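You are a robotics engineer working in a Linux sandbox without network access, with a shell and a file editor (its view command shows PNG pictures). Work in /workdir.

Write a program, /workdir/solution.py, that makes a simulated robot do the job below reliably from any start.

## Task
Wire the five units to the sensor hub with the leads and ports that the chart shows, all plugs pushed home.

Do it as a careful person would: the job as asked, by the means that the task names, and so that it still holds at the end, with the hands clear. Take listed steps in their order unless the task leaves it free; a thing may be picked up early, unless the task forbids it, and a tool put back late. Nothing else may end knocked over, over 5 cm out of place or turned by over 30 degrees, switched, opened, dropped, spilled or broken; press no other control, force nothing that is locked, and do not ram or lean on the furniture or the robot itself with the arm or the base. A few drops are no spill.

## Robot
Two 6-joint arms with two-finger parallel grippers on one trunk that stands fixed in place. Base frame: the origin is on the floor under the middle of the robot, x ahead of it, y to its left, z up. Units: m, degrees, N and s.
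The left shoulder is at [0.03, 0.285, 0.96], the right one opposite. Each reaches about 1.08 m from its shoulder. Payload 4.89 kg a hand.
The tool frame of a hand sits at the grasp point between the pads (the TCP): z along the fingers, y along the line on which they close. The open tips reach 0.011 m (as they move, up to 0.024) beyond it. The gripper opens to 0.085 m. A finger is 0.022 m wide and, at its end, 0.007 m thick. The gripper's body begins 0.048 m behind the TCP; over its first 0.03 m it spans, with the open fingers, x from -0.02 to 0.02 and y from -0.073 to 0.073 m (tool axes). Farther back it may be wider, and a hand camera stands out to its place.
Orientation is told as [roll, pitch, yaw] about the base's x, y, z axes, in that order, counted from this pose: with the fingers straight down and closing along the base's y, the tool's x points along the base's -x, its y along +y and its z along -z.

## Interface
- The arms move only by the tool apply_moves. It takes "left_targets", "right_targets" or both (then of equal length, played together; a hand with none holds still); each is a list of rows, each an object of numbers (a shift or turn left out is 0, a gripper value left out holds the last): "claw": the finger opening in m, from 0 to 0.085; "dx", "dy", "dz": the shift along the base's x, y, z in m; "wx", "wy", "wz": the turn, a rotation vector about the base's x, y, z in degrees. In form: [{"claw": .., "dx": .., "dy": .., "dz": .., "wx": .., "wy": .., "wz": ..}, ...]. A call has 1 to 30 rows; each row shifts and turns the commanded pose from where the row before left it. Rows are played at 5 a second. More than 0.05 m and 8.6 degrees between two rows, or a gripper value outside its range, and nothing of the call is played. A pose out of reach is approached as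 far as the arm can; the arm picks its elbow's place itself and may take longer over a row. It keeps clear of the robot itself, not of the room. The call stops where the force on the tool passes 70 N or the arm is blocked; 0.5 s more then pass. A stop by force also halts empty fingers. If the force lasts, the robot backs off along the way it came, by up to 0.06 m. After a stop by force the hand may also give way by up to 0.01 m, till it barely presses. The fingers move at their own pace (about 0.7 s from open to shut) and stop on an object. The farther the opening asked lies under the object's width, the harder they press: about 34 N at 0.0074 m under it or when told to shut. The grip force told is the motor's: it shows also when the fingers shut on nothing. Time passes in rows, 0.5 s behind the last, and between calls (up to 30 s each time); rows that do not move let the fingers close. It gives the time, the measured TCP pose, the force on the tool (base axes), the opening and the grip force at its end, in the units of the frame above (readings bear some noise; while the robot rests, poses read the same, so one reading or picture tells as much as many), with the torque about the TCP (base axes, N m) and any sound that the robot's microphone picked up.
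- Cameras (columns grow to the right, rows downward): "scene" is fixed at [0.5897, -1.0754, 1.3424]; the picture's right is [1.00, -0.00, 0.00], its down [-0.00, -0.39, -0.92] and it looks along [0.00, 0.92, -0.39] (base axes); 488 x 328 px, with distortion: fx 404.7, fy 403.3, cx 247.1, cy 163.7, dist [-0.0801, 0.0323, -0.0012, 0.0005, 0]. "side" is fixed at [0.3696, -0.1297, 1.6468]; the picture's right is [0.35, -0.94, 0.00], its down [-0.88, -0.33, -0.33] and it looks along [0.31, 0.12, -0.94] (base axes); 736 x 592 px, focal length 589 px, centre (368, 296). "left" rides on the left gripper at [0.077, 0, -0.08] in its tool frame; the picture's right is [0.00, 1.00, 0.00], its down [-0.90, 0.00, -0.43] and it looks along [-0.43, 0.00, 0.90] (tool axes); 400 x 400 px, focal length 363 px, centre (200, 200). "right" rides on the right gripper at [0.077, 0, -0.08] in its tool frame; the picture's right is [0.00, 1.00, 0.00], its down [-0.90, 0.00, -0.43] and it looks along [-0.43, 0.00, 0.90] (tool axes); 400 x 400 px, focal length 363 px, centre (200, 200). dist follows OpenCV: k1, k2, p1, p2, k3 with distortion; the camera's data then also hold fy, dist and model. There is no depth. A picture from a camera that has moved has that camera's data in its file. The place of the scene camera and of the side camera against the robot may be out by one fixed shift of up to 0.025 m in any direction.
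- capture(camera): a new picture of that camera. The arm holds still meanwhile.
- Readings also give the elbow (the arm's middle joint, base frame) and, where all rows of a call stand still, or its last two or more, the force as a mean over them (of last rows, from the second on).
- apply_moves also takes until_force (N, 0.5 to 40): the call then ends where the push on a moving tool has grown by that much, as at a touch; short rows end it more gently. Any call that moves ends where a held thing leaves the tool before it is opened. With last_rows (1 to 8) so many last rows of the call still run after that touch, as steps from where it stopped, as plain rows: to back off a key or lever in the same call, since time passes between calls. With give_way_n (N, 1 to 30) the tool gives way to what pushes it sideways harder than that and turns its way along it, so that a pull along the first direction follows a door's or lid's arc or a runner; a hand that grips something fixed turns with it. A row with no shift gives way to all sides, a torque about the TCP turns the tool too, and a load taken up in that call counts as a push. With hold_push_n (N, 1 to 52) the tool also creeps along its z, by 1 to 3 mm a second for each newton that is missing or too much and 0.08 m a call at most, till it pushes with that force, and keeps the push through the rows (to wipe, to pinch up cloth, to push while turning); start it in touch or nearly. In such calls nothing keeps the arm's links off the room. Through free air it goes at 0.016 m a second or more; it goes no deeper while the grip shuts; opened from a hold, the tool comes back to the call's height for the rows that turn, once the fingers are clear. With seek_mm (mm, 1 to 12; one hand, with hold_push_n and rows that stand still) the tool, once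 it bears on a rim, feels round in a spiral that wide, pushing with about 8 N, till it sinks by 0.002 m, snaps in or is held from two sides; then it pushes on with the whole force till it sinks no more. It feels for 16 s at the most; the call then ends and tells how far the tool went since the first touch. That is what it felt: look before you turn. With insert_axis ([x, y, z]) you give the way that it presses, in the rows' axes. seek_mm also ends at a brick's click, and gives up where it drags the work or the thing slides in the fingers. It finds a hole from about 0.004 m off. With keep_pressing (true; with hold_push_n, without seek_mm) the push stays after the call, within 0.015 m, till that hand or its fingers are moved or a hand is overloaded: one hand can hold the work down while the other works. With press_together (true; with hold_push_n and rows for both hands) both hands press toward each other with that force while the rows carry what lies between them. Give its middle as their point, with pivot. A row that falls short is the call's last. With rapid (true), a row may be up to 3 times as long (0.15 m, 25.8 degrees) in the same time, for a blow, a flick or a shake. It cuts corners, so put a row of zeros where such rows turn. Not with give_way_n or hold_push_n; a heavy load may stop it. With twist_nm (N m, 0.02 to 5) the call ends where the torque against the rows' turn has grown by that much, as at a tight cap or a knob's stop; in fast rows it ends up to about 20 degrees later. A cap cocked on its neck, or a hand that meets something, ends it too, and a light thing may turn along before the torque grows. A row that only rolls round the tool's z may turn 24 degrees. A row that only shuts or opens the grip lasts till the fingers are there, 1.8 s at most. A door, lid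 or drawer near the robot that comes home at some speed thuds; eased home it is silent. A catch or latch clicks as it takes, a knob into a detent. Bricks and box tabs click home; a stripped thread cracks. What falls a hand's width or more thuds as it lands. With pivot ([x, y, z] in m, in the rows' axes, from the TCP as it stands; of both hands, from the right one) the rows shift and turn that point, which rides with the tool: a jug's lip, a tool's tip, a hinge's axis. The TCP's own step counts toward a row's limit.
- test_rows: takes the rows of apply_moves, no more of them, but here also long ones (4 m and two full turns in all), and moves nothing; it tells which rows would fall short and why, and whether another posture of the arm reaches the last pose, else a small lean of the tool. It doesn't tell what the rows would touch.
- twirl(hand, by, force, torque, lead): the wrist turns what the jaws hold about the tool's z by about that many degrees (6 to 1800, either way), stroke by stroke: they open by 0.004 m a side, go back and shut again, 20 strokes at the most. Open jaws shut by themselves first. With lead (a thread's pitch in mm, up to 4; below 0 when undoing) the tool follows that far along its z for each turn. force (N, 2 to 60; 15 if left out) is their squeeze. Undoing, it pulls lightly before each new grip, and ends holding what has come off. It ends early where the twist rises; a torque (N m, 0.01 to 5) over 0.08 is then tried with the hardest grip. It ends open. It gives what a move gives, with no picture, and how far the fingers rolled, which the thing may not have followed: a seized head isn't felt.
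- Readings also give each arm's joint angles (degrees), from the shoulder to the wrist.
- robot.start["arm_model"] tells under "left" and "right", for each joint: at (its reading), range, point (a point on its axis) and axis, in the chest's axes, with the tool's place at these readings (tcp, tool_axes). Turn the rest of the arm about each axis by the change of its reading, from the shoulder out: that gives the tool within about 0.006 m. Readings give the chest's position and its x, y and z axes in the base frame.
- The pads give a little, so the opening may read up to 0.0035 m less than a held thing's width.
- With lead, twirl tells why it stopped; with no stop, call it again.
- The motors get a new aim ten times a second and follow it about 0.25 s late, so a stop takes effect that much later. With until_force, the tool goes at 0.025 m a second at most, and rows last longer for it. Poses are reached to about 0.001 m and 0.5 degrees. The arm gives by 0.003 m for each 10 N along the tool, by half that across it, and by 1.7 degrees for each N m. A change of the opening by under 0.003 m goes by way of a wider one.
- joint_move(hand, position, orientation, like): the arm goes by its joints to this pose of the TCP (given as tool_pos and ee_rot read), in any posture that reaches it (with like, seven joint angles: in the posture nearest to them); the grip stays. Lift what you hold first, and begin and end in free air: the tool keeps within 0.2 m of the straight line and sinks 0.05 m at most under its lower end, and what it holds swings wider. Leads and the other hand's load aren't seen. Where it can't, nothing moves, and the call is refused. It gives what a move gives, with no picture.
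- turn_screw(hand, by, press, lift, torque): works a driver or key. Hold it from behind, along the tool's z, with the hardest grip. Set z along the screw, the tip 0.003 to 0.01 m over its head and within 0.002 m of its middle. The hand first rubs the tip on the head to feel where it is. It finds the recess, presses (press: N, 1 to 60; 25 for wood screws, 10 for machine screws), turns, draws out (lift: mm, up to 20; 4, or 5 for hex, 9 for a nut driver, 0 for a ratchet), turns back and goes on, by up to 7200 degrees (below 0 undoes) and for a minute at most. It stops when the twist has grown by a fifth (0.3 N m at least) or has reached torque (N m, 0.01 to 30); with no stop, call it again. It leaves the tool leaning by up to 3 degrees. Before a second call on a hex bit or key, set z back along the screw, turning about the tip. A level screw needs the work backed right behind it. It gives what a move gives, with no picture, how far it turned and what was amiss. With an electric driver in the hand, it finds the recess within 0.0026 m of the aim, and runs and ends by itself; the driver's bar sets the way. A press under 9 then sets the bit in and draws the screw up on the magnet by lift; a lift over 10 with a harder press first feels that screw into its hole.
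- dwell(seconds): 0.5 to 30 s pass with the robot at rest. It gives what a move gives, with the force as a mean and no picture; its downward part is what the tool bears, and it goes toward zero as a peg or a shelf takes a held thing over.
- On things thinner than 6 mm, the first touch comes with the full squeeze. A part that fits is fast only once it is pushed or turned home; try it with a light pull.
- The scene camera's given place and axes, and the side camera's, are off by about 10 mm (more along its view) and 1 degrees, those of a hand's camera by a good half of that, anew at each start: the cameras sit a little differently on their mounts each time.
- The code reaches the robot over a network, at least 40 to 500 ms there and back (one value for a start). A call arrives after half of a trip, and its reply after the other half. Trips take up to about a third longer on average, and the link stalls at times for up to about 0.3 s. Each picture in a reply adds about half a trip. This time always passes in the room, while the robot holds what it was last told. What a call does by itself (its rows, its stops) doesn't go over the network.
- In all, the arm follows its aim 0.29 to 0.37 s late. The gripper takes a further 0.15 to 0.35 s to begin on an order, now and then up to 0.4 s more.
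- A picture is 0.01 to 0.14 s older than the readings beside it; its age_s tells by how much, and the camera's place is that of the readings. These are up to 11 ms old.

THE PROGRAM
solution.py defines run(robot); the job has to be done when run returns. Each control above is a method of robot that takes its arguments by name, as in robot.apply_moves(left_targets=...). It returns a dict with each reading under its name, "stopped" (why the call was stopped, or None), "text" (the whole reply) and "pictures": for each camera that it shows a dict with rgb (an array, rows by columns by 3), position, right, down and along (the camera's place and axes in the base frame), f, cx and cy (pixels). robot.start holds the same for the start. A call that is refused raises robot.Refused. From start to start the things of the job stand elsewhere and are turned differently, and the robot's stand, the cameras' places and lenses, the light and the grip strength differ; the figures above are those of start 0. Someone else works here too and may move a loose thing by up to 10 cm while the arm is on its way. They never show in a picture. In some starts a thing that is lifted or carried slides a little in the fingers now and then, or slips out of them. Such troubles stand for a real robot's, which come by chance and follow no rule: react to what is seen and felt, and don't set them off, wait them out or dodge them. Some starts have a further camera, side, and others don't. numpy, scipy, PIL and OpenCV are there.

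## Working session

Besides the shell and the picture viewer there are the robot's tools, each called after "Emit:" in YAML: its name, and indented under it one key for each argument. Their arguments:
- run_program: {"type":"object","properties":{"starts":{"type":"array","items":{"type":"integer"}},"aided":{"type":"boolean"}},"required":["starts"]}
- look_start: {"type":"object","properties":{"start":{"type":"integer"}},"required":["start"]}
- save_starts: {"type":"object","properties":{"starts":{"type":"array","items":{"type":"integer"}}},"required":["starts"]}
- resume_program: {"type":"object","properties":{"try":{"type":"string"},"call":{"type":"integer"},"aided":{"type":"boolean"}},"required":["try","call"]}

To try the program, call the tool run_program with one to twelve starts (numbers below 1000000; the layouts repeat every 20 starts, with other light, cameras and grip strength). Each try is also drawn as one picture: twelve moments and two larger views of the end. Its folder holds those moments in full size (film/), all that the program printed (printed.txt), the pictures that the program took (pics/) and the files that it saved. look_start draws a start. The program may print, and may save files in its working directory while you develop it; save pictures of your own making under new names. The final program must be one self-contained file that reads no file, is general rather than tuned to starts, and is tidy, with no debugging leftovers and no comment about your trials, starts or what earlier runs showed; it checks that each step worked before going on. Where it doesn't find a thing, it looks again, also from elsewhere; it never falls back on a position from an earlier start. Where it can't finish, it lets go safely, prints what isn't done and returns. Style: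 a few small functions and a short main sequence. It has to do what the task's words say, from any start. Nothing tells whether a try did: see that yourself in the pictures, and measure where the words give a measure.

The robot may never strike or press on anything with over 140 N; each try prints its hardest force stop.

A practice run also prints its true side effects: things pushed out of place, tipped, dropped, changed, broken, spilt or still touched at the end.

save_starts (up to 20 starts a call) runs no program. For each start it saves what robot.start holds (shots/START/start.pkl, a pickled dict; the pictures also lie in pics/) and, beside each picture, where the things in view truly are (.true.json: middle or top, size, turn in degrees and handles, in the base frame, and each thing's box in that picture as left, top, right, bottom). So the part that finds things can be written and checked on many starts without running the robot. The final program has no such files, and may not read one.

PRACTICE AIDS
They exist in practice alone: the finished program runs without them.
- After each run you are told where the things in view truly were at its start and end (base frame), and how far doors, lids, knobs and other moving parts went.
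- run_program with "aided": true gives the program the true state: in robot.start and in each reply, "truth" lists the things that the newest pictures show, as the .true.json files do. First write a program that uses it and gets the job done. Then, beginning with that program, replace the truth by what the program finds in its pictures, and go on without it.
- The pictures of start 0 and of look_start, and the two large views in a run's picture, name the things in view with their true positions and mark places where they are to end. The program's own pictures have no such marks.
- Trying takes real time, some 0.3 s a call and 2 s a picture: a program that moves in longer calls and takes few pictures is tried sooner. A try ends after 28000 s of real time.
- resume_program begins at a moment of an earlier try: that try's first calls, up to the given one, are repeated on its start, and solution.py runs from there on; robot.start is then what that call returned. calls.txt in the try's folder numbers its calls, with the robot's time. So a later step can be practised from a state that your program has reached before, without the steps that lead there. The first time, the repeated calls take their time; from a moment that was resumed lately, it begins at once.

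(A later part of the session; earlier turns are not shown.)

View /workdir/v/a.png

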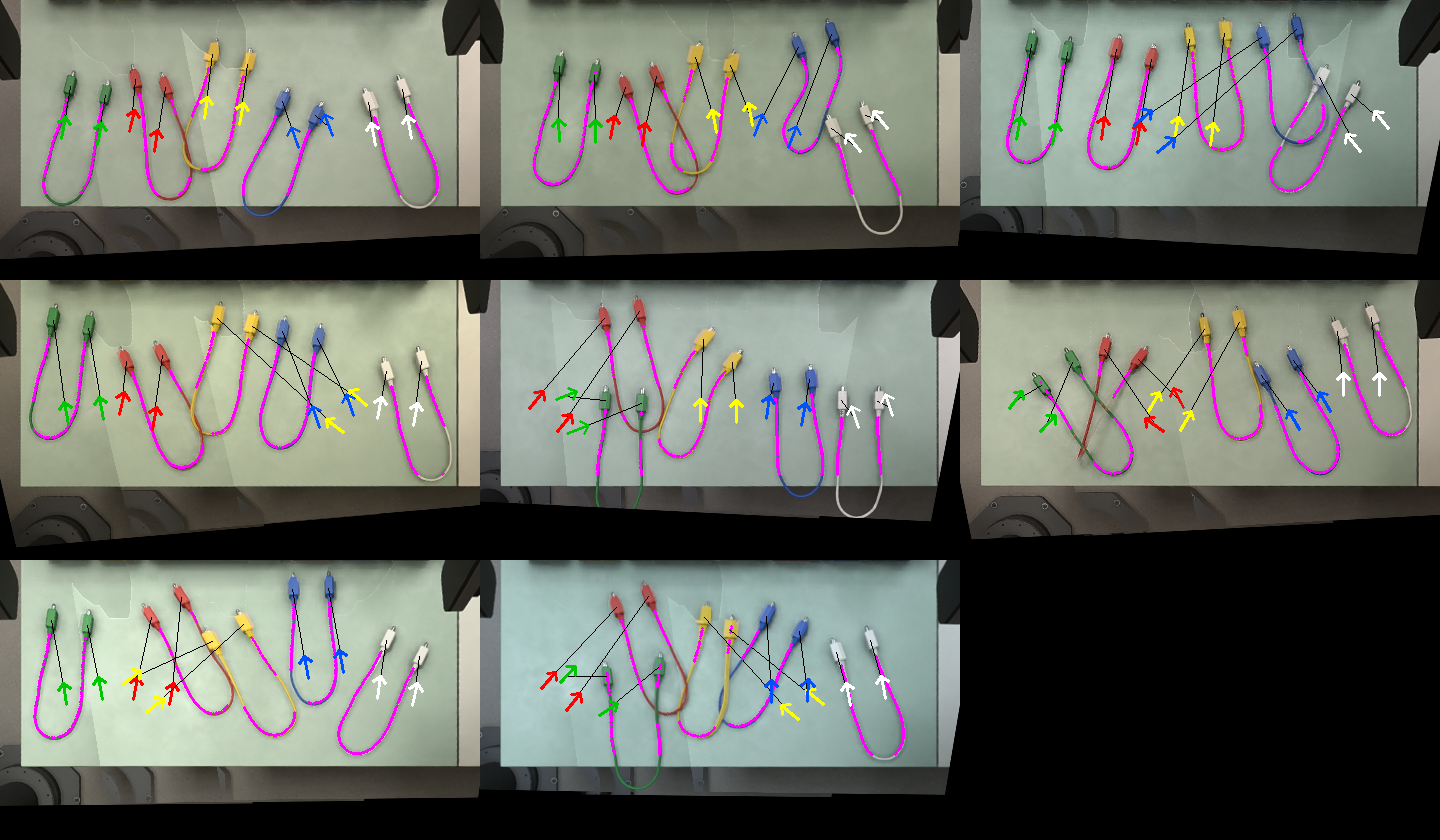

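```bash
cd /workdir && cat build.sh && wc -l src/*.py && cat src/a_core.py src/b_hand.py
```

```text
#!/bin/sh
# usage: build.sh [dev]
cd /workdir; cat src/a_core.py src/b_hand.py src/c_see.py src/d_act.py > lib.py
if [ "$1" = dev ]; then cat lib.py src/z_dev.py > solution.py; else cp lib.py solution.py; fi
  105 src/a_core.py
  257 src/b_hand.py
  211 src/c_see.py
  291 src/d_act.py
   77 src/z_dev.py
  941 total
"""Wires five units to a sensor hub as the chart behind them shows, with the right arm and its camera.

Once the ports are measured, all places are in the bench frame: the origin lies on the mat under the
hub, x points into the ports, y to the left and z up. A tool attitude is (yaw, tilt, roll) and a plug
pose is (x, y, z, yaw, pitch), with the pin pointing along the yaw. Units are m, degrees and N.
"""
import copy
import itertools

import cv2
import numpy as np
from scipy import ndimage
from scipy.optimize import least_squares, linear_sum_assignment
from scipy.spatial import cKDTree
from scipy.spatial.transform import Rotation

AHEAD, LEFT, UP = np.eye(3)
FINGERS_DOWN = np.diag([-1.0, 1.0, -1.0])
SHOULDER = np.array([0.03, -0.285, 0.96])
CAMERA = np.array([0.077, 0.0, -0.08])          # in the tool frame
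CAMERA_AXIS = np.array([-0.4306, 0.0, 0.9025])
FINGERTIP = 0.0235                              # beyond the TCP, with the fingers nearly shut
WIDE, NARROW, SLIT = 0.085, 0.023, 0.016        # finger openings for looking, for a plug and for a cable
TILT = 15.0                                     # keeps the gripper's body off the units at a port

COLOURS = ("red", "yellow", "green", "blue", "white")
PLUG_WIDTH, PLUG_HALF_LENGTH, PIN_LENGTH = 0.014, 0.013, 0.011
PORT_HEIGHT, CARRY_HEIGHT = 0.04, 0.08
OPEN_X = -0.2                                   # plugged leads do not hang out this far from the row


class Failed(Exception):
    """The job cannot go on."""


# ---------------------------------------------------------------- geometry

def spin(yaw):
    return Rotation.from_euler("z", yaw, degrees=True).as_matrix()


def rotation(yaw, tilt=0.0, roll=0.0):
    """The axes of something that heads along yaw, with its nose raised by tilt."""
    return Rotation.from_euler("yxz", np.stack(np.broadcast_arrays(-tilt, roll, yaw), -1), degrees=True).as_matrix()


def tool_axes(attitude):
    return rotation(*attitude) @ FINGERS_DOWN


def heading(vector):
    return np.degrees(np.arctan2(vector[..., 1], vector[..., 0]))


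def wrap(angle, about=0.0):
    return (angle - about + 180) % 360 - 180 + about


def length(vector):
    return np.linalg.norm(vector, axis=-1)


def grid(*ranges):
    return np.stack(np.meshgrid(*ranges, indexing="ij"), -1)


class View:
    """A picture, with the camera's position and axes (right, down, along)."""

    def __init__(self, picture):
        self.rgb = picture["rgb"]
        self.position = np.array(picture["position"], float)
        self.axes = np.array([picture["right"], picture["down"], picture["along"]], float).T
        self.focal = np.array([picture["f"], picture.get("fy", picture["f"])])
        self.centre = np.array([picture["cx"], picture["cy"]])
        self.distortion = picture.get("dist")
        red, green, blue = cv2.split(np.log(cv2.GaussianBlur(self.rgb.astype(np.float32), (0, 0), 0.6) + 8))
        self.tint = cv2.merge([red - green, blue - green, green])
        self.labels = None

    def remounted(self, error):
        """This view with the camera shifted and turned, in its own axes, by its mounting error."""
        view = copy.copy(self)
        view.position = self.position + self.axes @ error[:3]
        view.axes = self.axes @ Rotation.from_rotvec(error[3:]).as_matrix()
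        return view

    def project(self, points):
        local = (points - self.position) @ self.axes
        flat = local[..., :2] / np.maximum(local[..., 2:], 1e-3)
        if self.distortion is not None:
            square = np.minimum((flat ** 2).sum(-1, keepdims=True), 2.0)
            flat = flat * (1 + square * (self.distortion[0] + square * self.distortion[1]))
        return flat * self.focal + self.centre

    def rays(self, pixels):
        rays = np.c_[(np.reshape(pixels, (-1, 2)) - self.centre) / self.focal, np.ones(np.size(pixels) // 2)]
        return rays @ self.axes.T / length(rays)[:, None]

    def sample(self, image, points, mode=cv2.INTER_LINEAR, outside=0.0):
        """The image's values where a two-dimensional array of points is seen."""
        return cv2.remap(image, self.project(points).astype(np.float32), None, mode, borderValue=(outside,) * 3)

    def mask(self, colour):
        return (self.labels == COLOURS.index(colour) + 1).astype(np.float32)


# ---------------------------------------------------------------- the arm

class Hand:
    """The right arm and its camera, in a frame that can be moved onto the bench."""

    def __init__(self, robot):
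        self.robot, self.reply = robot, robot.start
        self.origin, self.yaw = np.zeros(3), 0.0
        self.mount_error = np.zeros(6)
        self.sounds = ""

    def shift_frame(self, origin, yaw):
        self.origin, self.yaw = self.origin + spin(self.yaw) @ origin, self.yaw + yaw

    @property
    def position(self):
        return (self.reply["right_tool_pos"] - self.origin) @ spin(self.yaw)

    @property
    def attitude(self):
        """The measured attitude, with the yaw counted through whole turns as the wrist does."""
        tilt, roll, yaw = Rotation.from_euler("xyz", self.reply["right_ee_rot"], degrees=True).as_euler("yxz", degrees=True)
        joints = self.reply["right_joint angles"]
        return np.array([wrap(yaw, joints[0] - joints[6]) - self.yaw, -tilt, roll])

    @property
    def opening(self):
        return self.reply["right_opening"]

    @property
    def force(self):
        return self.reply["right_contact_force"] @ spin(self.yaw)

    def middle_yaw(self, place):
        """The tool's yaw at the middle of the wrist's range, when the hand is at this place."""
        return heading(self.origin + spin(self.yaw) @ place[:3] - SHOULDER) - self.yaw

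    def can_turn_to(self, place, yaw):
        return abs(yaw - self.middle_yaw(place)) < 158

    def play(self, rows, **options):
        self.reply = self.robot.apply_moves(right_targets=rows, **options)
        self.sounds += str(self.reply.get("heard", ""))

    def move(self, *places, attitude=None, claw=None, step=0.04, **options):
        """Moves through the places while turning to the attitude. Tells whether the hand got there unstopped."""
        corners = np.array([self.position, *places])
        start = self.attitude
        turn = np.zeros(3) if attitude is None else attitude - start
        run = np.r_[0, np.cumsum(length(np.diff(corners, axis=0)) + 1e-9)]
        count = int(np.ceil(max(run[-1] / step, np.abs(turn).sum() / 7)))
        shares = np.r_[np.arange(count), count - 0.4, count - 0.1, count, count] / count
        points = np.stack([np.interp(shares * run[-1], run, c) for c in corners.T], -1) @ spin(self.yaw).T
        turns = Rotation.from_matrix(spin(self.yaw) @ rotation(*(start + shares[:, None] * turn).T))
        steps = np.c_[np.diff(points, axis=0), (turns[1:] * turns[:-1].inv()).as_rotvec(degrees=True)]
        rows = [dict(zip(("dx", "dy", "dz", "wx", "wy", "wz"), row)) for row in steps.tolist()]
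        if claw is not None:
            rows[0]["claw"] = claw
        for first in range(0, len(rows), 30):
            self.play(rows[first:first + 30], **options)
            if self.reply["stopped"]:
                return False
        return length(self.position - corners[-1]) < 0.005

    def grip(self, opening):
        self.play([{"claw": opening}, {}])

    def picture(self):
        view = View(self.robot.capture(camera="right")["pictures"]["right"]).remounted(self.mount_error)
        view.position, view.axes = (view.position - self.origin) @ spin(self.yaw), spin(self.yaw).T @ view.axes
        return view

    def look_from(self, eye, attitude, claw=WIDE):
        self.move(eye - tool_axes(attitude) @ CAMERA, attitude=attitude, claw=claw)
        return self.picture()

    def look_at(self, target, distance, attitude):
        return self.look_from(target - distance * tool_axes(attitude) @ CAMERA_AXIS, attitude)


def park_left_arm(robot):
    """Takes the left hand out to its own side, where it is not in the right arm's way."""
    shift = np.array([0.3, 0.62, 1.15]) - robot.start["left_tool_pos"]
    count = int(length(shift) / 0.04) + 1
    robot.apply_moves(left_targets=[dict(zip(("dx", "dy", "dz"), (shift / count).tolist()))] * count)


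# ---------------------------------------------------------------- finding the row and measuring its ports

def unit_masks(view):
    """The yellow, red and blue pixels, each under the place of the unit of that colour along the row."""
    hue, saturation, value = cv2.split(cv2.cvtColor(view.rgb.astype(np.float32) / 255, cv2.COLOR_RGB2HSV))
    saturation = saturation * (value > 0.1)
    return {0.147: (hue > 34) & (hue < 60) & (saturation > 0.62),
            -0.147: ((hue < 16) | (hue > 340)) & (saturation > 0.5),
            -0.222: (hue > 204) & (hue < 240) & (saturation > 0.42)}


def match_row(views, heights):
    """Where the three coloured units line up best in these views: (score, middle of the hub, facing yaw)."""
    cell, best = 0.01, (-1.0, None, None)
    masks = [unit_masks(view) for view in views]
    for height in heights:
        plane = grid(np.arange(0, 1.4, cell), np.arange(-0.9, 0.9, cell), [height])[:, :, 0]
        maps = {place: cv2.blur(sum(v.sample(m[place].astype(np.float32), plane) for v, m in zip(views, masks)) ** 2, (5, 5))
                for place in masks[0]}
        for yaw in range(-88, 89, 2):
            x, y, _ = spin(yaw) @ LEFT / cell
            score = np.prod([cv2.warpAffine(seen, np.array([[1, 0, -place * y], [0, 1, -place * x]]), seen.shape[::-1])
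                             for place, seen in maps.items()], axis=0) ** (1 / 3) / len(views) ** 2
            if score.max() > best[0]:
                best = (score.max(), plane.reshape(-1, 3)[score.argmax()], yaw)
    return best


def find_row(hand):
    """Puts the hand's frame roughly onto the bench."""
    heights = np.arange(0.66, 0.93, 0.02)
    views = [View(picture) for picture in hand.robot.start["pictures"].values()]
    for sweep in (0, 35, -35, 70, None):
        _, hub, yaw = match_row(views, heights)
        middle = np.array([*(hub - 0.035 * spin(yaw) @ LEFT)[:2], max(hub[2], 0.76)])
        close = [hand.look_at(middle, 0.62, (yaw + turn, tilt, 0)) for turn, tilt in ((10, 0), (-10, 25))]
        score, hub, yaw = match_row(close, heights)
        if score > 0.2:
            hand.shift_frame(hub - spin(yaw) @ [0.025, 0, PORT_HEIGHT], yaw)
            return
        if sweep is not None:
            views += close + [hand.look_from(np.array([0.35, -0.1, 1.35]), (sweep, 10, 0))]
    raise Failed("the hub and its units were not found")


def find_holes(view):
    """The pixels of the dark round holes that lie about in the plane of the units' fronts."""
    cell = 0.0004
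    front = grid([0], np.arange(-0.42, 0.36, cell), np.arange(-0.02, 0.1, cell))[0]
    light = view.sample(view.rgb.astype(np.float32).sum(-1), front, cv2.INTER_CUBIC, np.nan)
    seen = ndimage.binary_erosion(np.isfinite(light), iterations=15)
    light = np.log(np.nan_to_num(light).clip(0) + 15)
    smooth = ndimage.gaussian_filter(light, 2)
    rim, core = ([np.roll(smooth, offset, (0, 1)) for offset in np.rint(ring(0, radius / cell)[:, 1:]).astype(int)]
                 for radius in (0.0046, 0.0012))
    darkness = (np.min(rim, 0) - np.max(core, 0)) * seen
    offsets = grid(np.arange(-12, 13), np.arange(-12, 13))
    radius, holes = length(offsets), []
    for spot in np.argwhere((darkness > 0.08) & (darkness == ndimage.maximum_filter(darkness, 15))).astype(float):
        for _ in range(3):
            patch = cv2.getRectSubPix(light, (25, 25), (spot[1], spot[0]))
            dark, bright = np.median(patch[radius < 4]), np.median(patch[(radius > 9.5) & (radius < 12)])
            weight = np.clip(((bright - patch) / max(bright - dark, 0.01) - 0.3) / 0.4, 0, 1) * (radius < 9.5) + 1e-9
            spot += np.average(offsets.reshape(-1, 2), 0, weight.ravel())
        holes.append(view.project(front[0, 0] + np.r_[0, spot * cell]))
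    return np.reshape(holes, (-1, 2))


def link_holes(views):
    """Holes seen in three views or more: their rough places, and their sightings as (hole, view, pixel)."""
    holes = [find_holes(view) for view in views]
    owner = np.concatenate([np.full(len(h), k) for k, h in enumerate(holes)])
    pixels, eyes = np.concatenate(holes), np.array([view.position for view in views])[owner]
    rays = np.concatenate([view.rays(h) for view, h in zip(views, holes)])
    i, j = np.nonzero((owner[:, None] < owner) & (rays @ rays.T < 0.97))
    square = np.cross(rays[j], np.cross(rays[i], rays[j]))
    places = eyes[i] + rays[i] * (((eyes[j] - eyes[i]) * square).sum(1) / (rays[i] * square).sum(1))[:, None]
    places = places[length(places[:, ::2] - [0, PORT_HEIGHT]) < 0.07]
    votes = np.clip(1 - (length(np.cross(places[:, None] - eyes, rays)) / 0.008) ** 2, 0, 1)
    found, sightings = [], []
    while len(places):
        best = np.argmax(sum(votes[:, owner == k].max(1) for k in set(owner)))
        members = [np.argmax(votes[best] * (owner == k)) for k in set(owner[votes[best] > 0])]
        if len(members) < 3:
            break
        sightings += [(len(found), owner[m], pixels[m]) for m in members]
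        found.append(places[best])
        votes[:, members] = 0
    return np.array(found), sightings


def measure_ports(views):
    """The ports from left to right and the camera's mounting error, adjusted together; None unless ten line up."""
    places, sightings = link_holes(views)
    if len(places) < 10:
        return None

    def misfit(unknowns):
        mounted, holes = [view.remounted(unknowns[:6]) for view in views], unknowns[6:].reshape(-1, 3)
        return np.concatenate([mounted[k].project(holes[i]) - pixel for i, k, pixel in sightings] + [unknowns[:6] / 0.03])

    best = least_squares(misfit, np.r_[np.zeros(6), places.ravel()], loss="soft_l1", f_scale=0.4, x_scale=0.001).x
    holes = best[6:].reshape(-1, 3)
    lines = [length(np.cross(holes - a, (b - a) / length(b - a))) < 0.0015
             for a, b in itertools.combinations(holes, 2) if abs(b - a)[2] < 0.002]
    ports = holes[max(lines, key=np.sum, default=[])]
    return (ports[np.argsort(-ports[:, 1])], best[:6]) if len(ports) == 10 else None


SURVEY = [(0.18, -25, 35, 0), (0.18, 0, 20, 0), (0.16, 25, 35, 0), (0.04, 25, 25, -25), (0.03, 0, 42, 0),
          (0.02, -28, 25, 25), (-0.1, -25, 35, 0), (-0.11, 0, 12, 0), (-0.13, 28, 32, 0), (-0.24, 25, 30, 0),
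          (-0.25, 0, 38, 0), (-0.24, -25, 28, 0)]     # place along the row, then the tool's attitude


def survey_row(hand):
    """Measures the ports and sets the hand's frame and camera right. Gives the ports and the tint around each."""
    for offset in (0, 0.025, -0.025):
        views = [hand.look_at(np.array([0, y + offset, PORT_HEIGHT]), 0.25 + abs(offset), attitude)
                 for y, *attitude in SURVEY]
        measured = measure_ports(views)
        if measured:
            break
    else:
        raise Failed("the ten ports were not found")
    ports, hand.mount_error = measured
    beside = ports[:, None] + grid([0], [-0.014, -0.011, 0.011, 0.014], [-0.008, -0.004, 0]).reshape(-1, 3)
    tints = [view.remounted(hand.mount_error).sample(view.tint, beside, outside=np.nan) for view in views]
    hub = np.argmin(ports[:-4, 1] - ports[4:, 1])
    origin, yaw = ports[hub:hub + 5].mean(0) - PORT_HEIGHT * UP, heading(ports[0] - ports[-1]) - 90
    hand.shift_frame(origin, yaw)
    return (ports - origin) @ spin(yaw), np.nanmedian(np.concatenate(tints, 1), 1), hub


# ---------------------------------------------------------------- reading the chart

LINE_TINTS = np.array([[1.0, 0.0], [0.15, -1.0], [-0.85, -0.5], [-0.65, 0.75]])    # of the first four COLOURS


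def chart_rows(view):
    """For hub ports 1 to 5, the colour of the line and the tint of the unit's swatch; None if it can't be made out."""
    slope, across = np.meshgrid(np.arange(0.32, 0.01, -0.001), np.arange(0.25, -0.25, -0.001), indexing="ij")
    tint = view.sample(view.tint, np.stack([0.085 + 0.45 * slope, across, 0.89 * slope], -1))
    tint -= np.median(tint[60:240, 120:380], (0, 1))
    number_box = np.ones((38, 58), np.float32)
    number_box[3:35, 8:50], number_box[7:31, 22:36] = 0, 0.6
    _, likeness, _, (left, top) = cv2.minMaxLoc(
        cv2.matchTemplate(tint[:, :220, 2], np.tile(number_box, (5, 1)), cv2.TM_CCOEFF_NORMED))
    if likeness < 0.5:
        return None
    rows = np.split(tint[top:top + 5 * 38, left + 58:], 5)
    strength = np.array([(np.median(row[:, :100, :2], 1) @ LINE_TINTS.T).max(0) for row in rows])
    leads = linear_sum_assignment(np.c_[strength, np.full(5, 0.3)], maximize=True)[1]
    if any((lead < 4) != (max(s) > 0.3) for lead, s in zip(leads, strength)):
        return None
    swatch = np.argmax(ndimage.uniform_filter1d(sum(np.median(length(row[:, :260, :2]), 0) for row in rows), 15))
    return [COLOURS[k] for k in leads], np.array([np.median(row[12:-12, swatch - 5:swatch + 6], (0, 1)) for row in rows])


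def read_chart(hand, tints, hub):
    """For each lead's colour, the numbers of its two ports in the row, the left one first."""
    for distance, yaw, tilt in ((0.55, 0, 22), (0.6, 10, 12), (0.5, -10, 30), (0.62, -5, 20)):
        rows = chart_rows(hand.look_at(np.array([0.1, 0, 0.1]), distance, (yaw, tilt, 0)))
        if rows:
            leads, swatches = rows
            units = np.r_[:hub, hub + 5:len(tints)]
            unlike = length((swatches - swatches.mean(0))[:, None] - (tints[units] - tints[units].mean(0)))
            return {lead: sorted((hub + k, units[unit])) for lead, k, unit in zip(leads, *linear_sum_assignment(unlike ** 2))}
    raise Failed("the chart could not be read")
```

```bash
cd /workdir && cat src/c_see.py
```

```text
# ---------------------------------------------------------------- seeing leads and plugs

def label_leads(view, mat_tint):
    """For each pixel: 0 for the background, else the place of its colour in COLOURS, counted from 1."""
    tint = view.tint - np.float32(mat_tint)
    on_mat = (length(tint[..., :2]) < 0.05) & (tint[..., 2] > -0.7)
    if on_mat.mean() > 0.15:
        tint = tint - np.median(tint[on_mat], axis=0)
    red, blue, light = cv2.split(tint)
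    labels = np.select([light < -2.0, (red > 0.42) & (blue > -0.45), (red > 0) & (blue < -0.4),
                        (red < -0.27) & (blue < -0.1), (red < 0.08) & (blue > 0.27)], [0, 1, 2, 3, 4], 0)
    white = (red > 0.05) & (red < 0.2) & (blue > -0.03) & (blue < 0.13) & (light > -0.7)
    white &= ~ndimage.binary_dilation(labels > 0, iterations=2)
    patches, _ = ndimage.label(white, np.ones((3, 3)))
    labels[white & (np.bincount(patches.ravel())[patches] >= 12)] = 5
    return labels.astype(np.uint8)


def ring(x, radius):
    angles = np.arange(12) * np.pi / 6
    return np.c_[np.full(12, x), radius * np.cos(angles), radius * np.sin(angles)]


def plug_parts():
    """The corner points of a plug's convex parts: its rounded body, its boot and a stub of cable."""
    bevel = np.array([d for d in itertools.product((0, 1), repeat=3) if any(d)])
    corner = np.array([0.011, 0.005, 0.005]) + 0.002 * bevel / length(bevel)[:, None]
    body = np.concatenate([corner * signs for signs in itertools.product((-1, 1), repeat=3)])
    return body, np.r_[ring(-0.013, 0.0045), ring(-0.0235, 0.003)], np.r_[ring(-0.02, 0.002), ring(-0.032, 0.002)]


PLUG_PARTS = plug_parts()


def outline(view, pose):
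    """Points of a plug (in its own frame) that lie on its outline in this view, with the outline's normals."""
    axes = rotation(*pose[3:])
    pixels = [view.project(pose[:3] + part @ axes.T).astype(np.float32) for part in PLUG_PARTS]
    hulls = [cv2.convexHull(p, returnPoints=False)[:, 0] for p in pixels]
    points, normals = [], []
    for k, (part, pixel, hull) in enumerate(zip(PLUG_PARTS, pixels, hulls)):
        ends = np.r_[hull, hull[0]]
        edges = np.diff(pixel[ends], axis=0)
        run = np.r_[0, np.cumsum(length(edges))]
        for at in np.arange(0, run[-1], 0.0012 * view.focal[0] / length(pose[:3] - view.position)):
            i = np.searchsorted(run, at, "right") - 1
            share = (at - run[i]) / (run[i + 1] - run[i])
            point = part[ends[i]] + share * (part[ends[i + 1]] - part[ends[i]])
            spot = tuple(map(float, pixel[ends[i]] + share * edges[i]))
            hidden = any(cv2.pointPolygonTest(pixels[j][hulls[j]], spot, False) > 0 for j in range(3) if j != k)
            if not hidden and point[0] > -0.031:
                points.append(point)
                normals.append(edges[i, ::-1] * [1, -1] / length(edges[i]))
    return np.array(points), np.array(normals)


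def fit_plug(view, image, pose, spans, steps, trust=0.0, gripped=False):
    """The pose near the given one whose outline has the most contrast in the image, and that contrast (0 to 1).

    The search spans and steps are along the plug's own x, y and z, and in yaw and pitch. Trust favours small
    changes. The flanks of a gripped plug are left out, since the fingers have edges of their own there.
    """
    points, normals = outline(view, pose)
    used = ~(gripped & (np.abs(points[:, 1]) > 0.0066))
    points, normals, change = points[used], normals[used], np.zeros(5)
    for spans, steps in ((spans, steps), (np.sign(spans) * steps, np.divide(steps, 3))):
        changes = change + grid(*[np.linspace(-s, s, 2 * round(s / d) + 1) for s, d in zip(spans, steps)]).reshape(-1, 5)
        poses = pose + np.c_[changes[:, :3] @ rotation(*pose[3:]).T, changes[:, 3:]]
        pixels = view.project(poses[:, None, :3] + points @ rotation(poses[:, 3], poses[:, 4]).transpose(0, 2, 1))
        inner, outer = (cv2.remap(image, (pixels + side * normals).astype(np.float32), None, cv2.INTER_LINEAR,
                                  borderMode=cv2.BORDER_REPLICATE) for side in (-1.3, 1.3))
        step = length(np.atleast_3d(inner - outer))
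        contrast = (step / (step + 0.25)).mean(1)
        best = np.argmax(contrast - trust * np.log1p(((changes / [0.003, 0.0015, 0.003, 7, 7]) ** 2).sum(1)))
        change = changes[best]
    return poses[best], contrast[best]


def lying_plug(view, colour, place, yaws):
    """The best fit of a plug that lies on the mat near a place with about one of these yaws, and its quality."""
    image = 0.25 * cv2.GaussianBlur(view.mask(colour), (0, 0), 0.7)
    fits = [fit_plug(view, image, np.array([*place[:2], PLUG_WIDTH / 2, yaw, 0]),
                     (0.006, 0.003, 0, 14, 0), (0.0015, 0.0015, 1, 7, 1)) for yaw in yaws]
    pose, contrast = max(fits, key=lambda fit: fit[1])
    return pose, contrast / 0.5


def gripped_plug(view, pose):
    """The true pose of a plug between the fingers that is thought to have this pose, and the fit's contrast."""
    return fit_plug(view, view.tint * np.float32([3, 3, 1]), pose, (0.008, 0.0009, 0.01, 0, 27),
                    (0.0016, 0.0009, 0.0008, 1, 3), trust=0.025, gripped=True)


def labels_around(view, place, yaw, along, across):
    """The labels on a patch of level ground that is laid out along yaw about a place."""
    patch = grid(np.arange(*along, 0.001), np.arange(-across, across + 1e-6, 0.001), [0])[:, :, 0]
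    return view.sample(view.labels, place[:3] + patch @ spin(yaw).T, cv2.INTER_NEAREST), np.abs(patch[..., 1])


def clutter(view, colour, place, yaw, along, width, opening):
    """The area (mm2) of leads that lie where the fingers come down beside a thing of this width, or across it."""
    labels, aside = labels_around(view, place, yaw, along, opening / 2 + 0.009)
    foreign = (labels != COLOURS.index(colour) + 1) & (labels != 5)     # highlights on the thing itself look white
    return ((labels > 0) & (foreign | (aside > width / 2 + 0.003))).sum()


def still_there(view, colour, place, yaw):
    labels, _ = labels_around(view, place, yaw, (-0.008, 0.008), 0.003)
    return (labels == COLOURS.index(colour) + 1).any(1).mean() > 0.5


class Bench:
    """What is known of the workplace: the ports, the chart's wiring, the mat, and which ports are filled."""

    def __init__(self, hand):
        self.hand, self.filled, self.last_seen = hand, set(), {}
        find_row(hand)
        self.ports, tints, hub = survey_row(hand)
        self.wiring = read_chart(hand, tints, hub)
        views = [hand.look_from(*self.vantage(y)) for y in (0.13, -0.2)]
        self.measure_mat(views)
        for view in views:
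            view.labels = label_leads(view, self.mat_tint)
        for colour in self.wiring:
            spots = np.concatenate([self.spots(view, view.mask(colour)) for view in views])
            self.last_seen[colour] = spots.mean(0) if len(spots) else np.zeros(3)

    def measure_mat(self, views):
        """Finds the mat's tint and its corners."""
        xs, ys = np.arange(-0.4, 0, 0.004), np.arange(-0.5, 0.45, 0.004)
        ground = grid(xs, ys, [0])[:, :, 0]
        tints = np.array([view.sample(view.tint, ground, outside=np.nan) for view in views])
        middle = (xs[:, None] > -0.25) & (np.abs(ys) < 0.2)
        self.mat_tint = np.nanmedian(tints[:, middle], (0, 1))
        mat = (length((tints - self.mat_tint)[..., :2]) < 0.055).any(0)
        xs, ys = xs[mat[:, np.abs(ys) < 0.2].mean(1) > 0.5], ys[mat[xs > -0.25].mean(0) > 0.5]
        self.corners = np.array([[xs.min(), ys.min()], [0, ys.max()]])

    def margin(self, places):
        """How far places lie inside the mat's edges and the row."""
        return np.minimum(places[..., :2] - self.corners[0], self.corners[1] - places[..., :2]).min(-1)

    def home(self, port):
        """The pose of a plug that is pushed home in a port."""
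        return np.r_[self.ports[port] - PLUG_HALF_LENGTH * AHEAD, 0, 0]

    def missing(self, colour):
        return [port for port in self.wiring[colour] if port not in self.filled]

    def vantage(self, y):
        return np.array([-0.23, y, 0.45]), (0, -10, 0)

    def picture(self, *pose):
        """A labelled picture, from the given camera place, attitude and finger opening, or from where the hand is."""
        view = self.hand.look_from(*pose) if pose else self.hand.picture()
        view.labels = label_leads(view, self.mat_tint)
        return view

    def look_down(self, place, yaw):
        """A picture from straight above, in which what is over a place hides it, however high it hangs."""
        return self.picture(np.array([*place[:2], 0.34]), (yaw, -6, 0), NARROW)

    def spots(self, view, mask):
        """The places just above the mat that these pixels show."""
        rays = view.rays(np.argwhere(mask)[:, ::-1])
        places = view.position + rays * (0.003 - view.position[2]) / rays[:, 2:]
        return places[self.margin(places) > 0.006]

    def others(self, view, colour):
        """A search tree of the places where the other leads lie."""
        return cKDTree(np.r_[self.spots(view, (view.labels > 0) & (view.mask(colour) == 0)), [[1, 0, 0]]])

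    def loose_plugs(self, view, colour):
        """The poses of this colour's plugs that lie on the mat, the best fit first."""
        ground = grid(*[np.arange(low, high, 0.002) for low, high in self.corners.T], [0.008])[:, :, 0]
        bulk = ndimage.gaussian_filter(view.sample(view.mask(colour), ground), 2.5)
        places = ground[(bulk > 0.55) & (bulk == ndimage.maximum_filter(bulk, 9)) & (self.margin(ground) > 0.004)]
        fits = [lying_plug(view, colour, place, range(0, 360, 30)) for place in places[:12]]
        taken = [self.home(port) for port in self.wiring[colour] if port in self.filled]
        plugs = []
        for pose, quality in sorted(fits, key=lambda fit: -fit[1]):
            if quality > 0.55 and all(length(view.project(pose[:3]) - view.project(p[:3])) > 10 for p in taken + plugs):
                plugs.append(pose)
        return plugs

    def search(self, colour):
        """Looks over the mat till this lead's loose plugs are in view. Gives the best view and those plugs."""
        found = []
        for y in (None, None, 0.13, -0.2):
            view = self.picture(*self.vantage(self.last_seen[colour][1] if y is None else y))
            found.append((view, self.loose_plugs(view, colour)))
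            spots = self.spots(view, view.mask(colour))
            if len(spots) > 100:
                self.last_seen[colour] = spots.mean(0)
            if len(found[-1][1]) >= len(self.missing(colour)):
                break
        return max(found, key=lambda pair: (len(pair[1]), len(self.spots(pair[0], pair[0].mask(colour)))))

    def cable_grips(self, view, colour):
        """Where the fingers can take this lead's cable alone, as rows of (x, y, z, yaw)."""
        spots, grips = self.spots(view, view.mask(colour)), []
        for near in cKDTree(spots).query_ball_point(spots[::4], 0.011):
            middle = spots[near].mean(0)
            spread, axes = np.linalg.eigh((spots[near] - middle).T @ (spots[near] - middle) / len(near))
            yaw = heading(axes[:, 2])
            if (spread[2] > 0.005 ** 2 and self.margin(middle) > 0.016 and clears_row(middle, (wrap(2 * yaw) / 2, 0, 0))
                    and clutter(view, colour, middle, yaw, (-0.013, 0.014), 0.008, SLIT) < 3):
                grips.append([*middle, yaw])
        return np.reshape(grips, (-1, 4))
```

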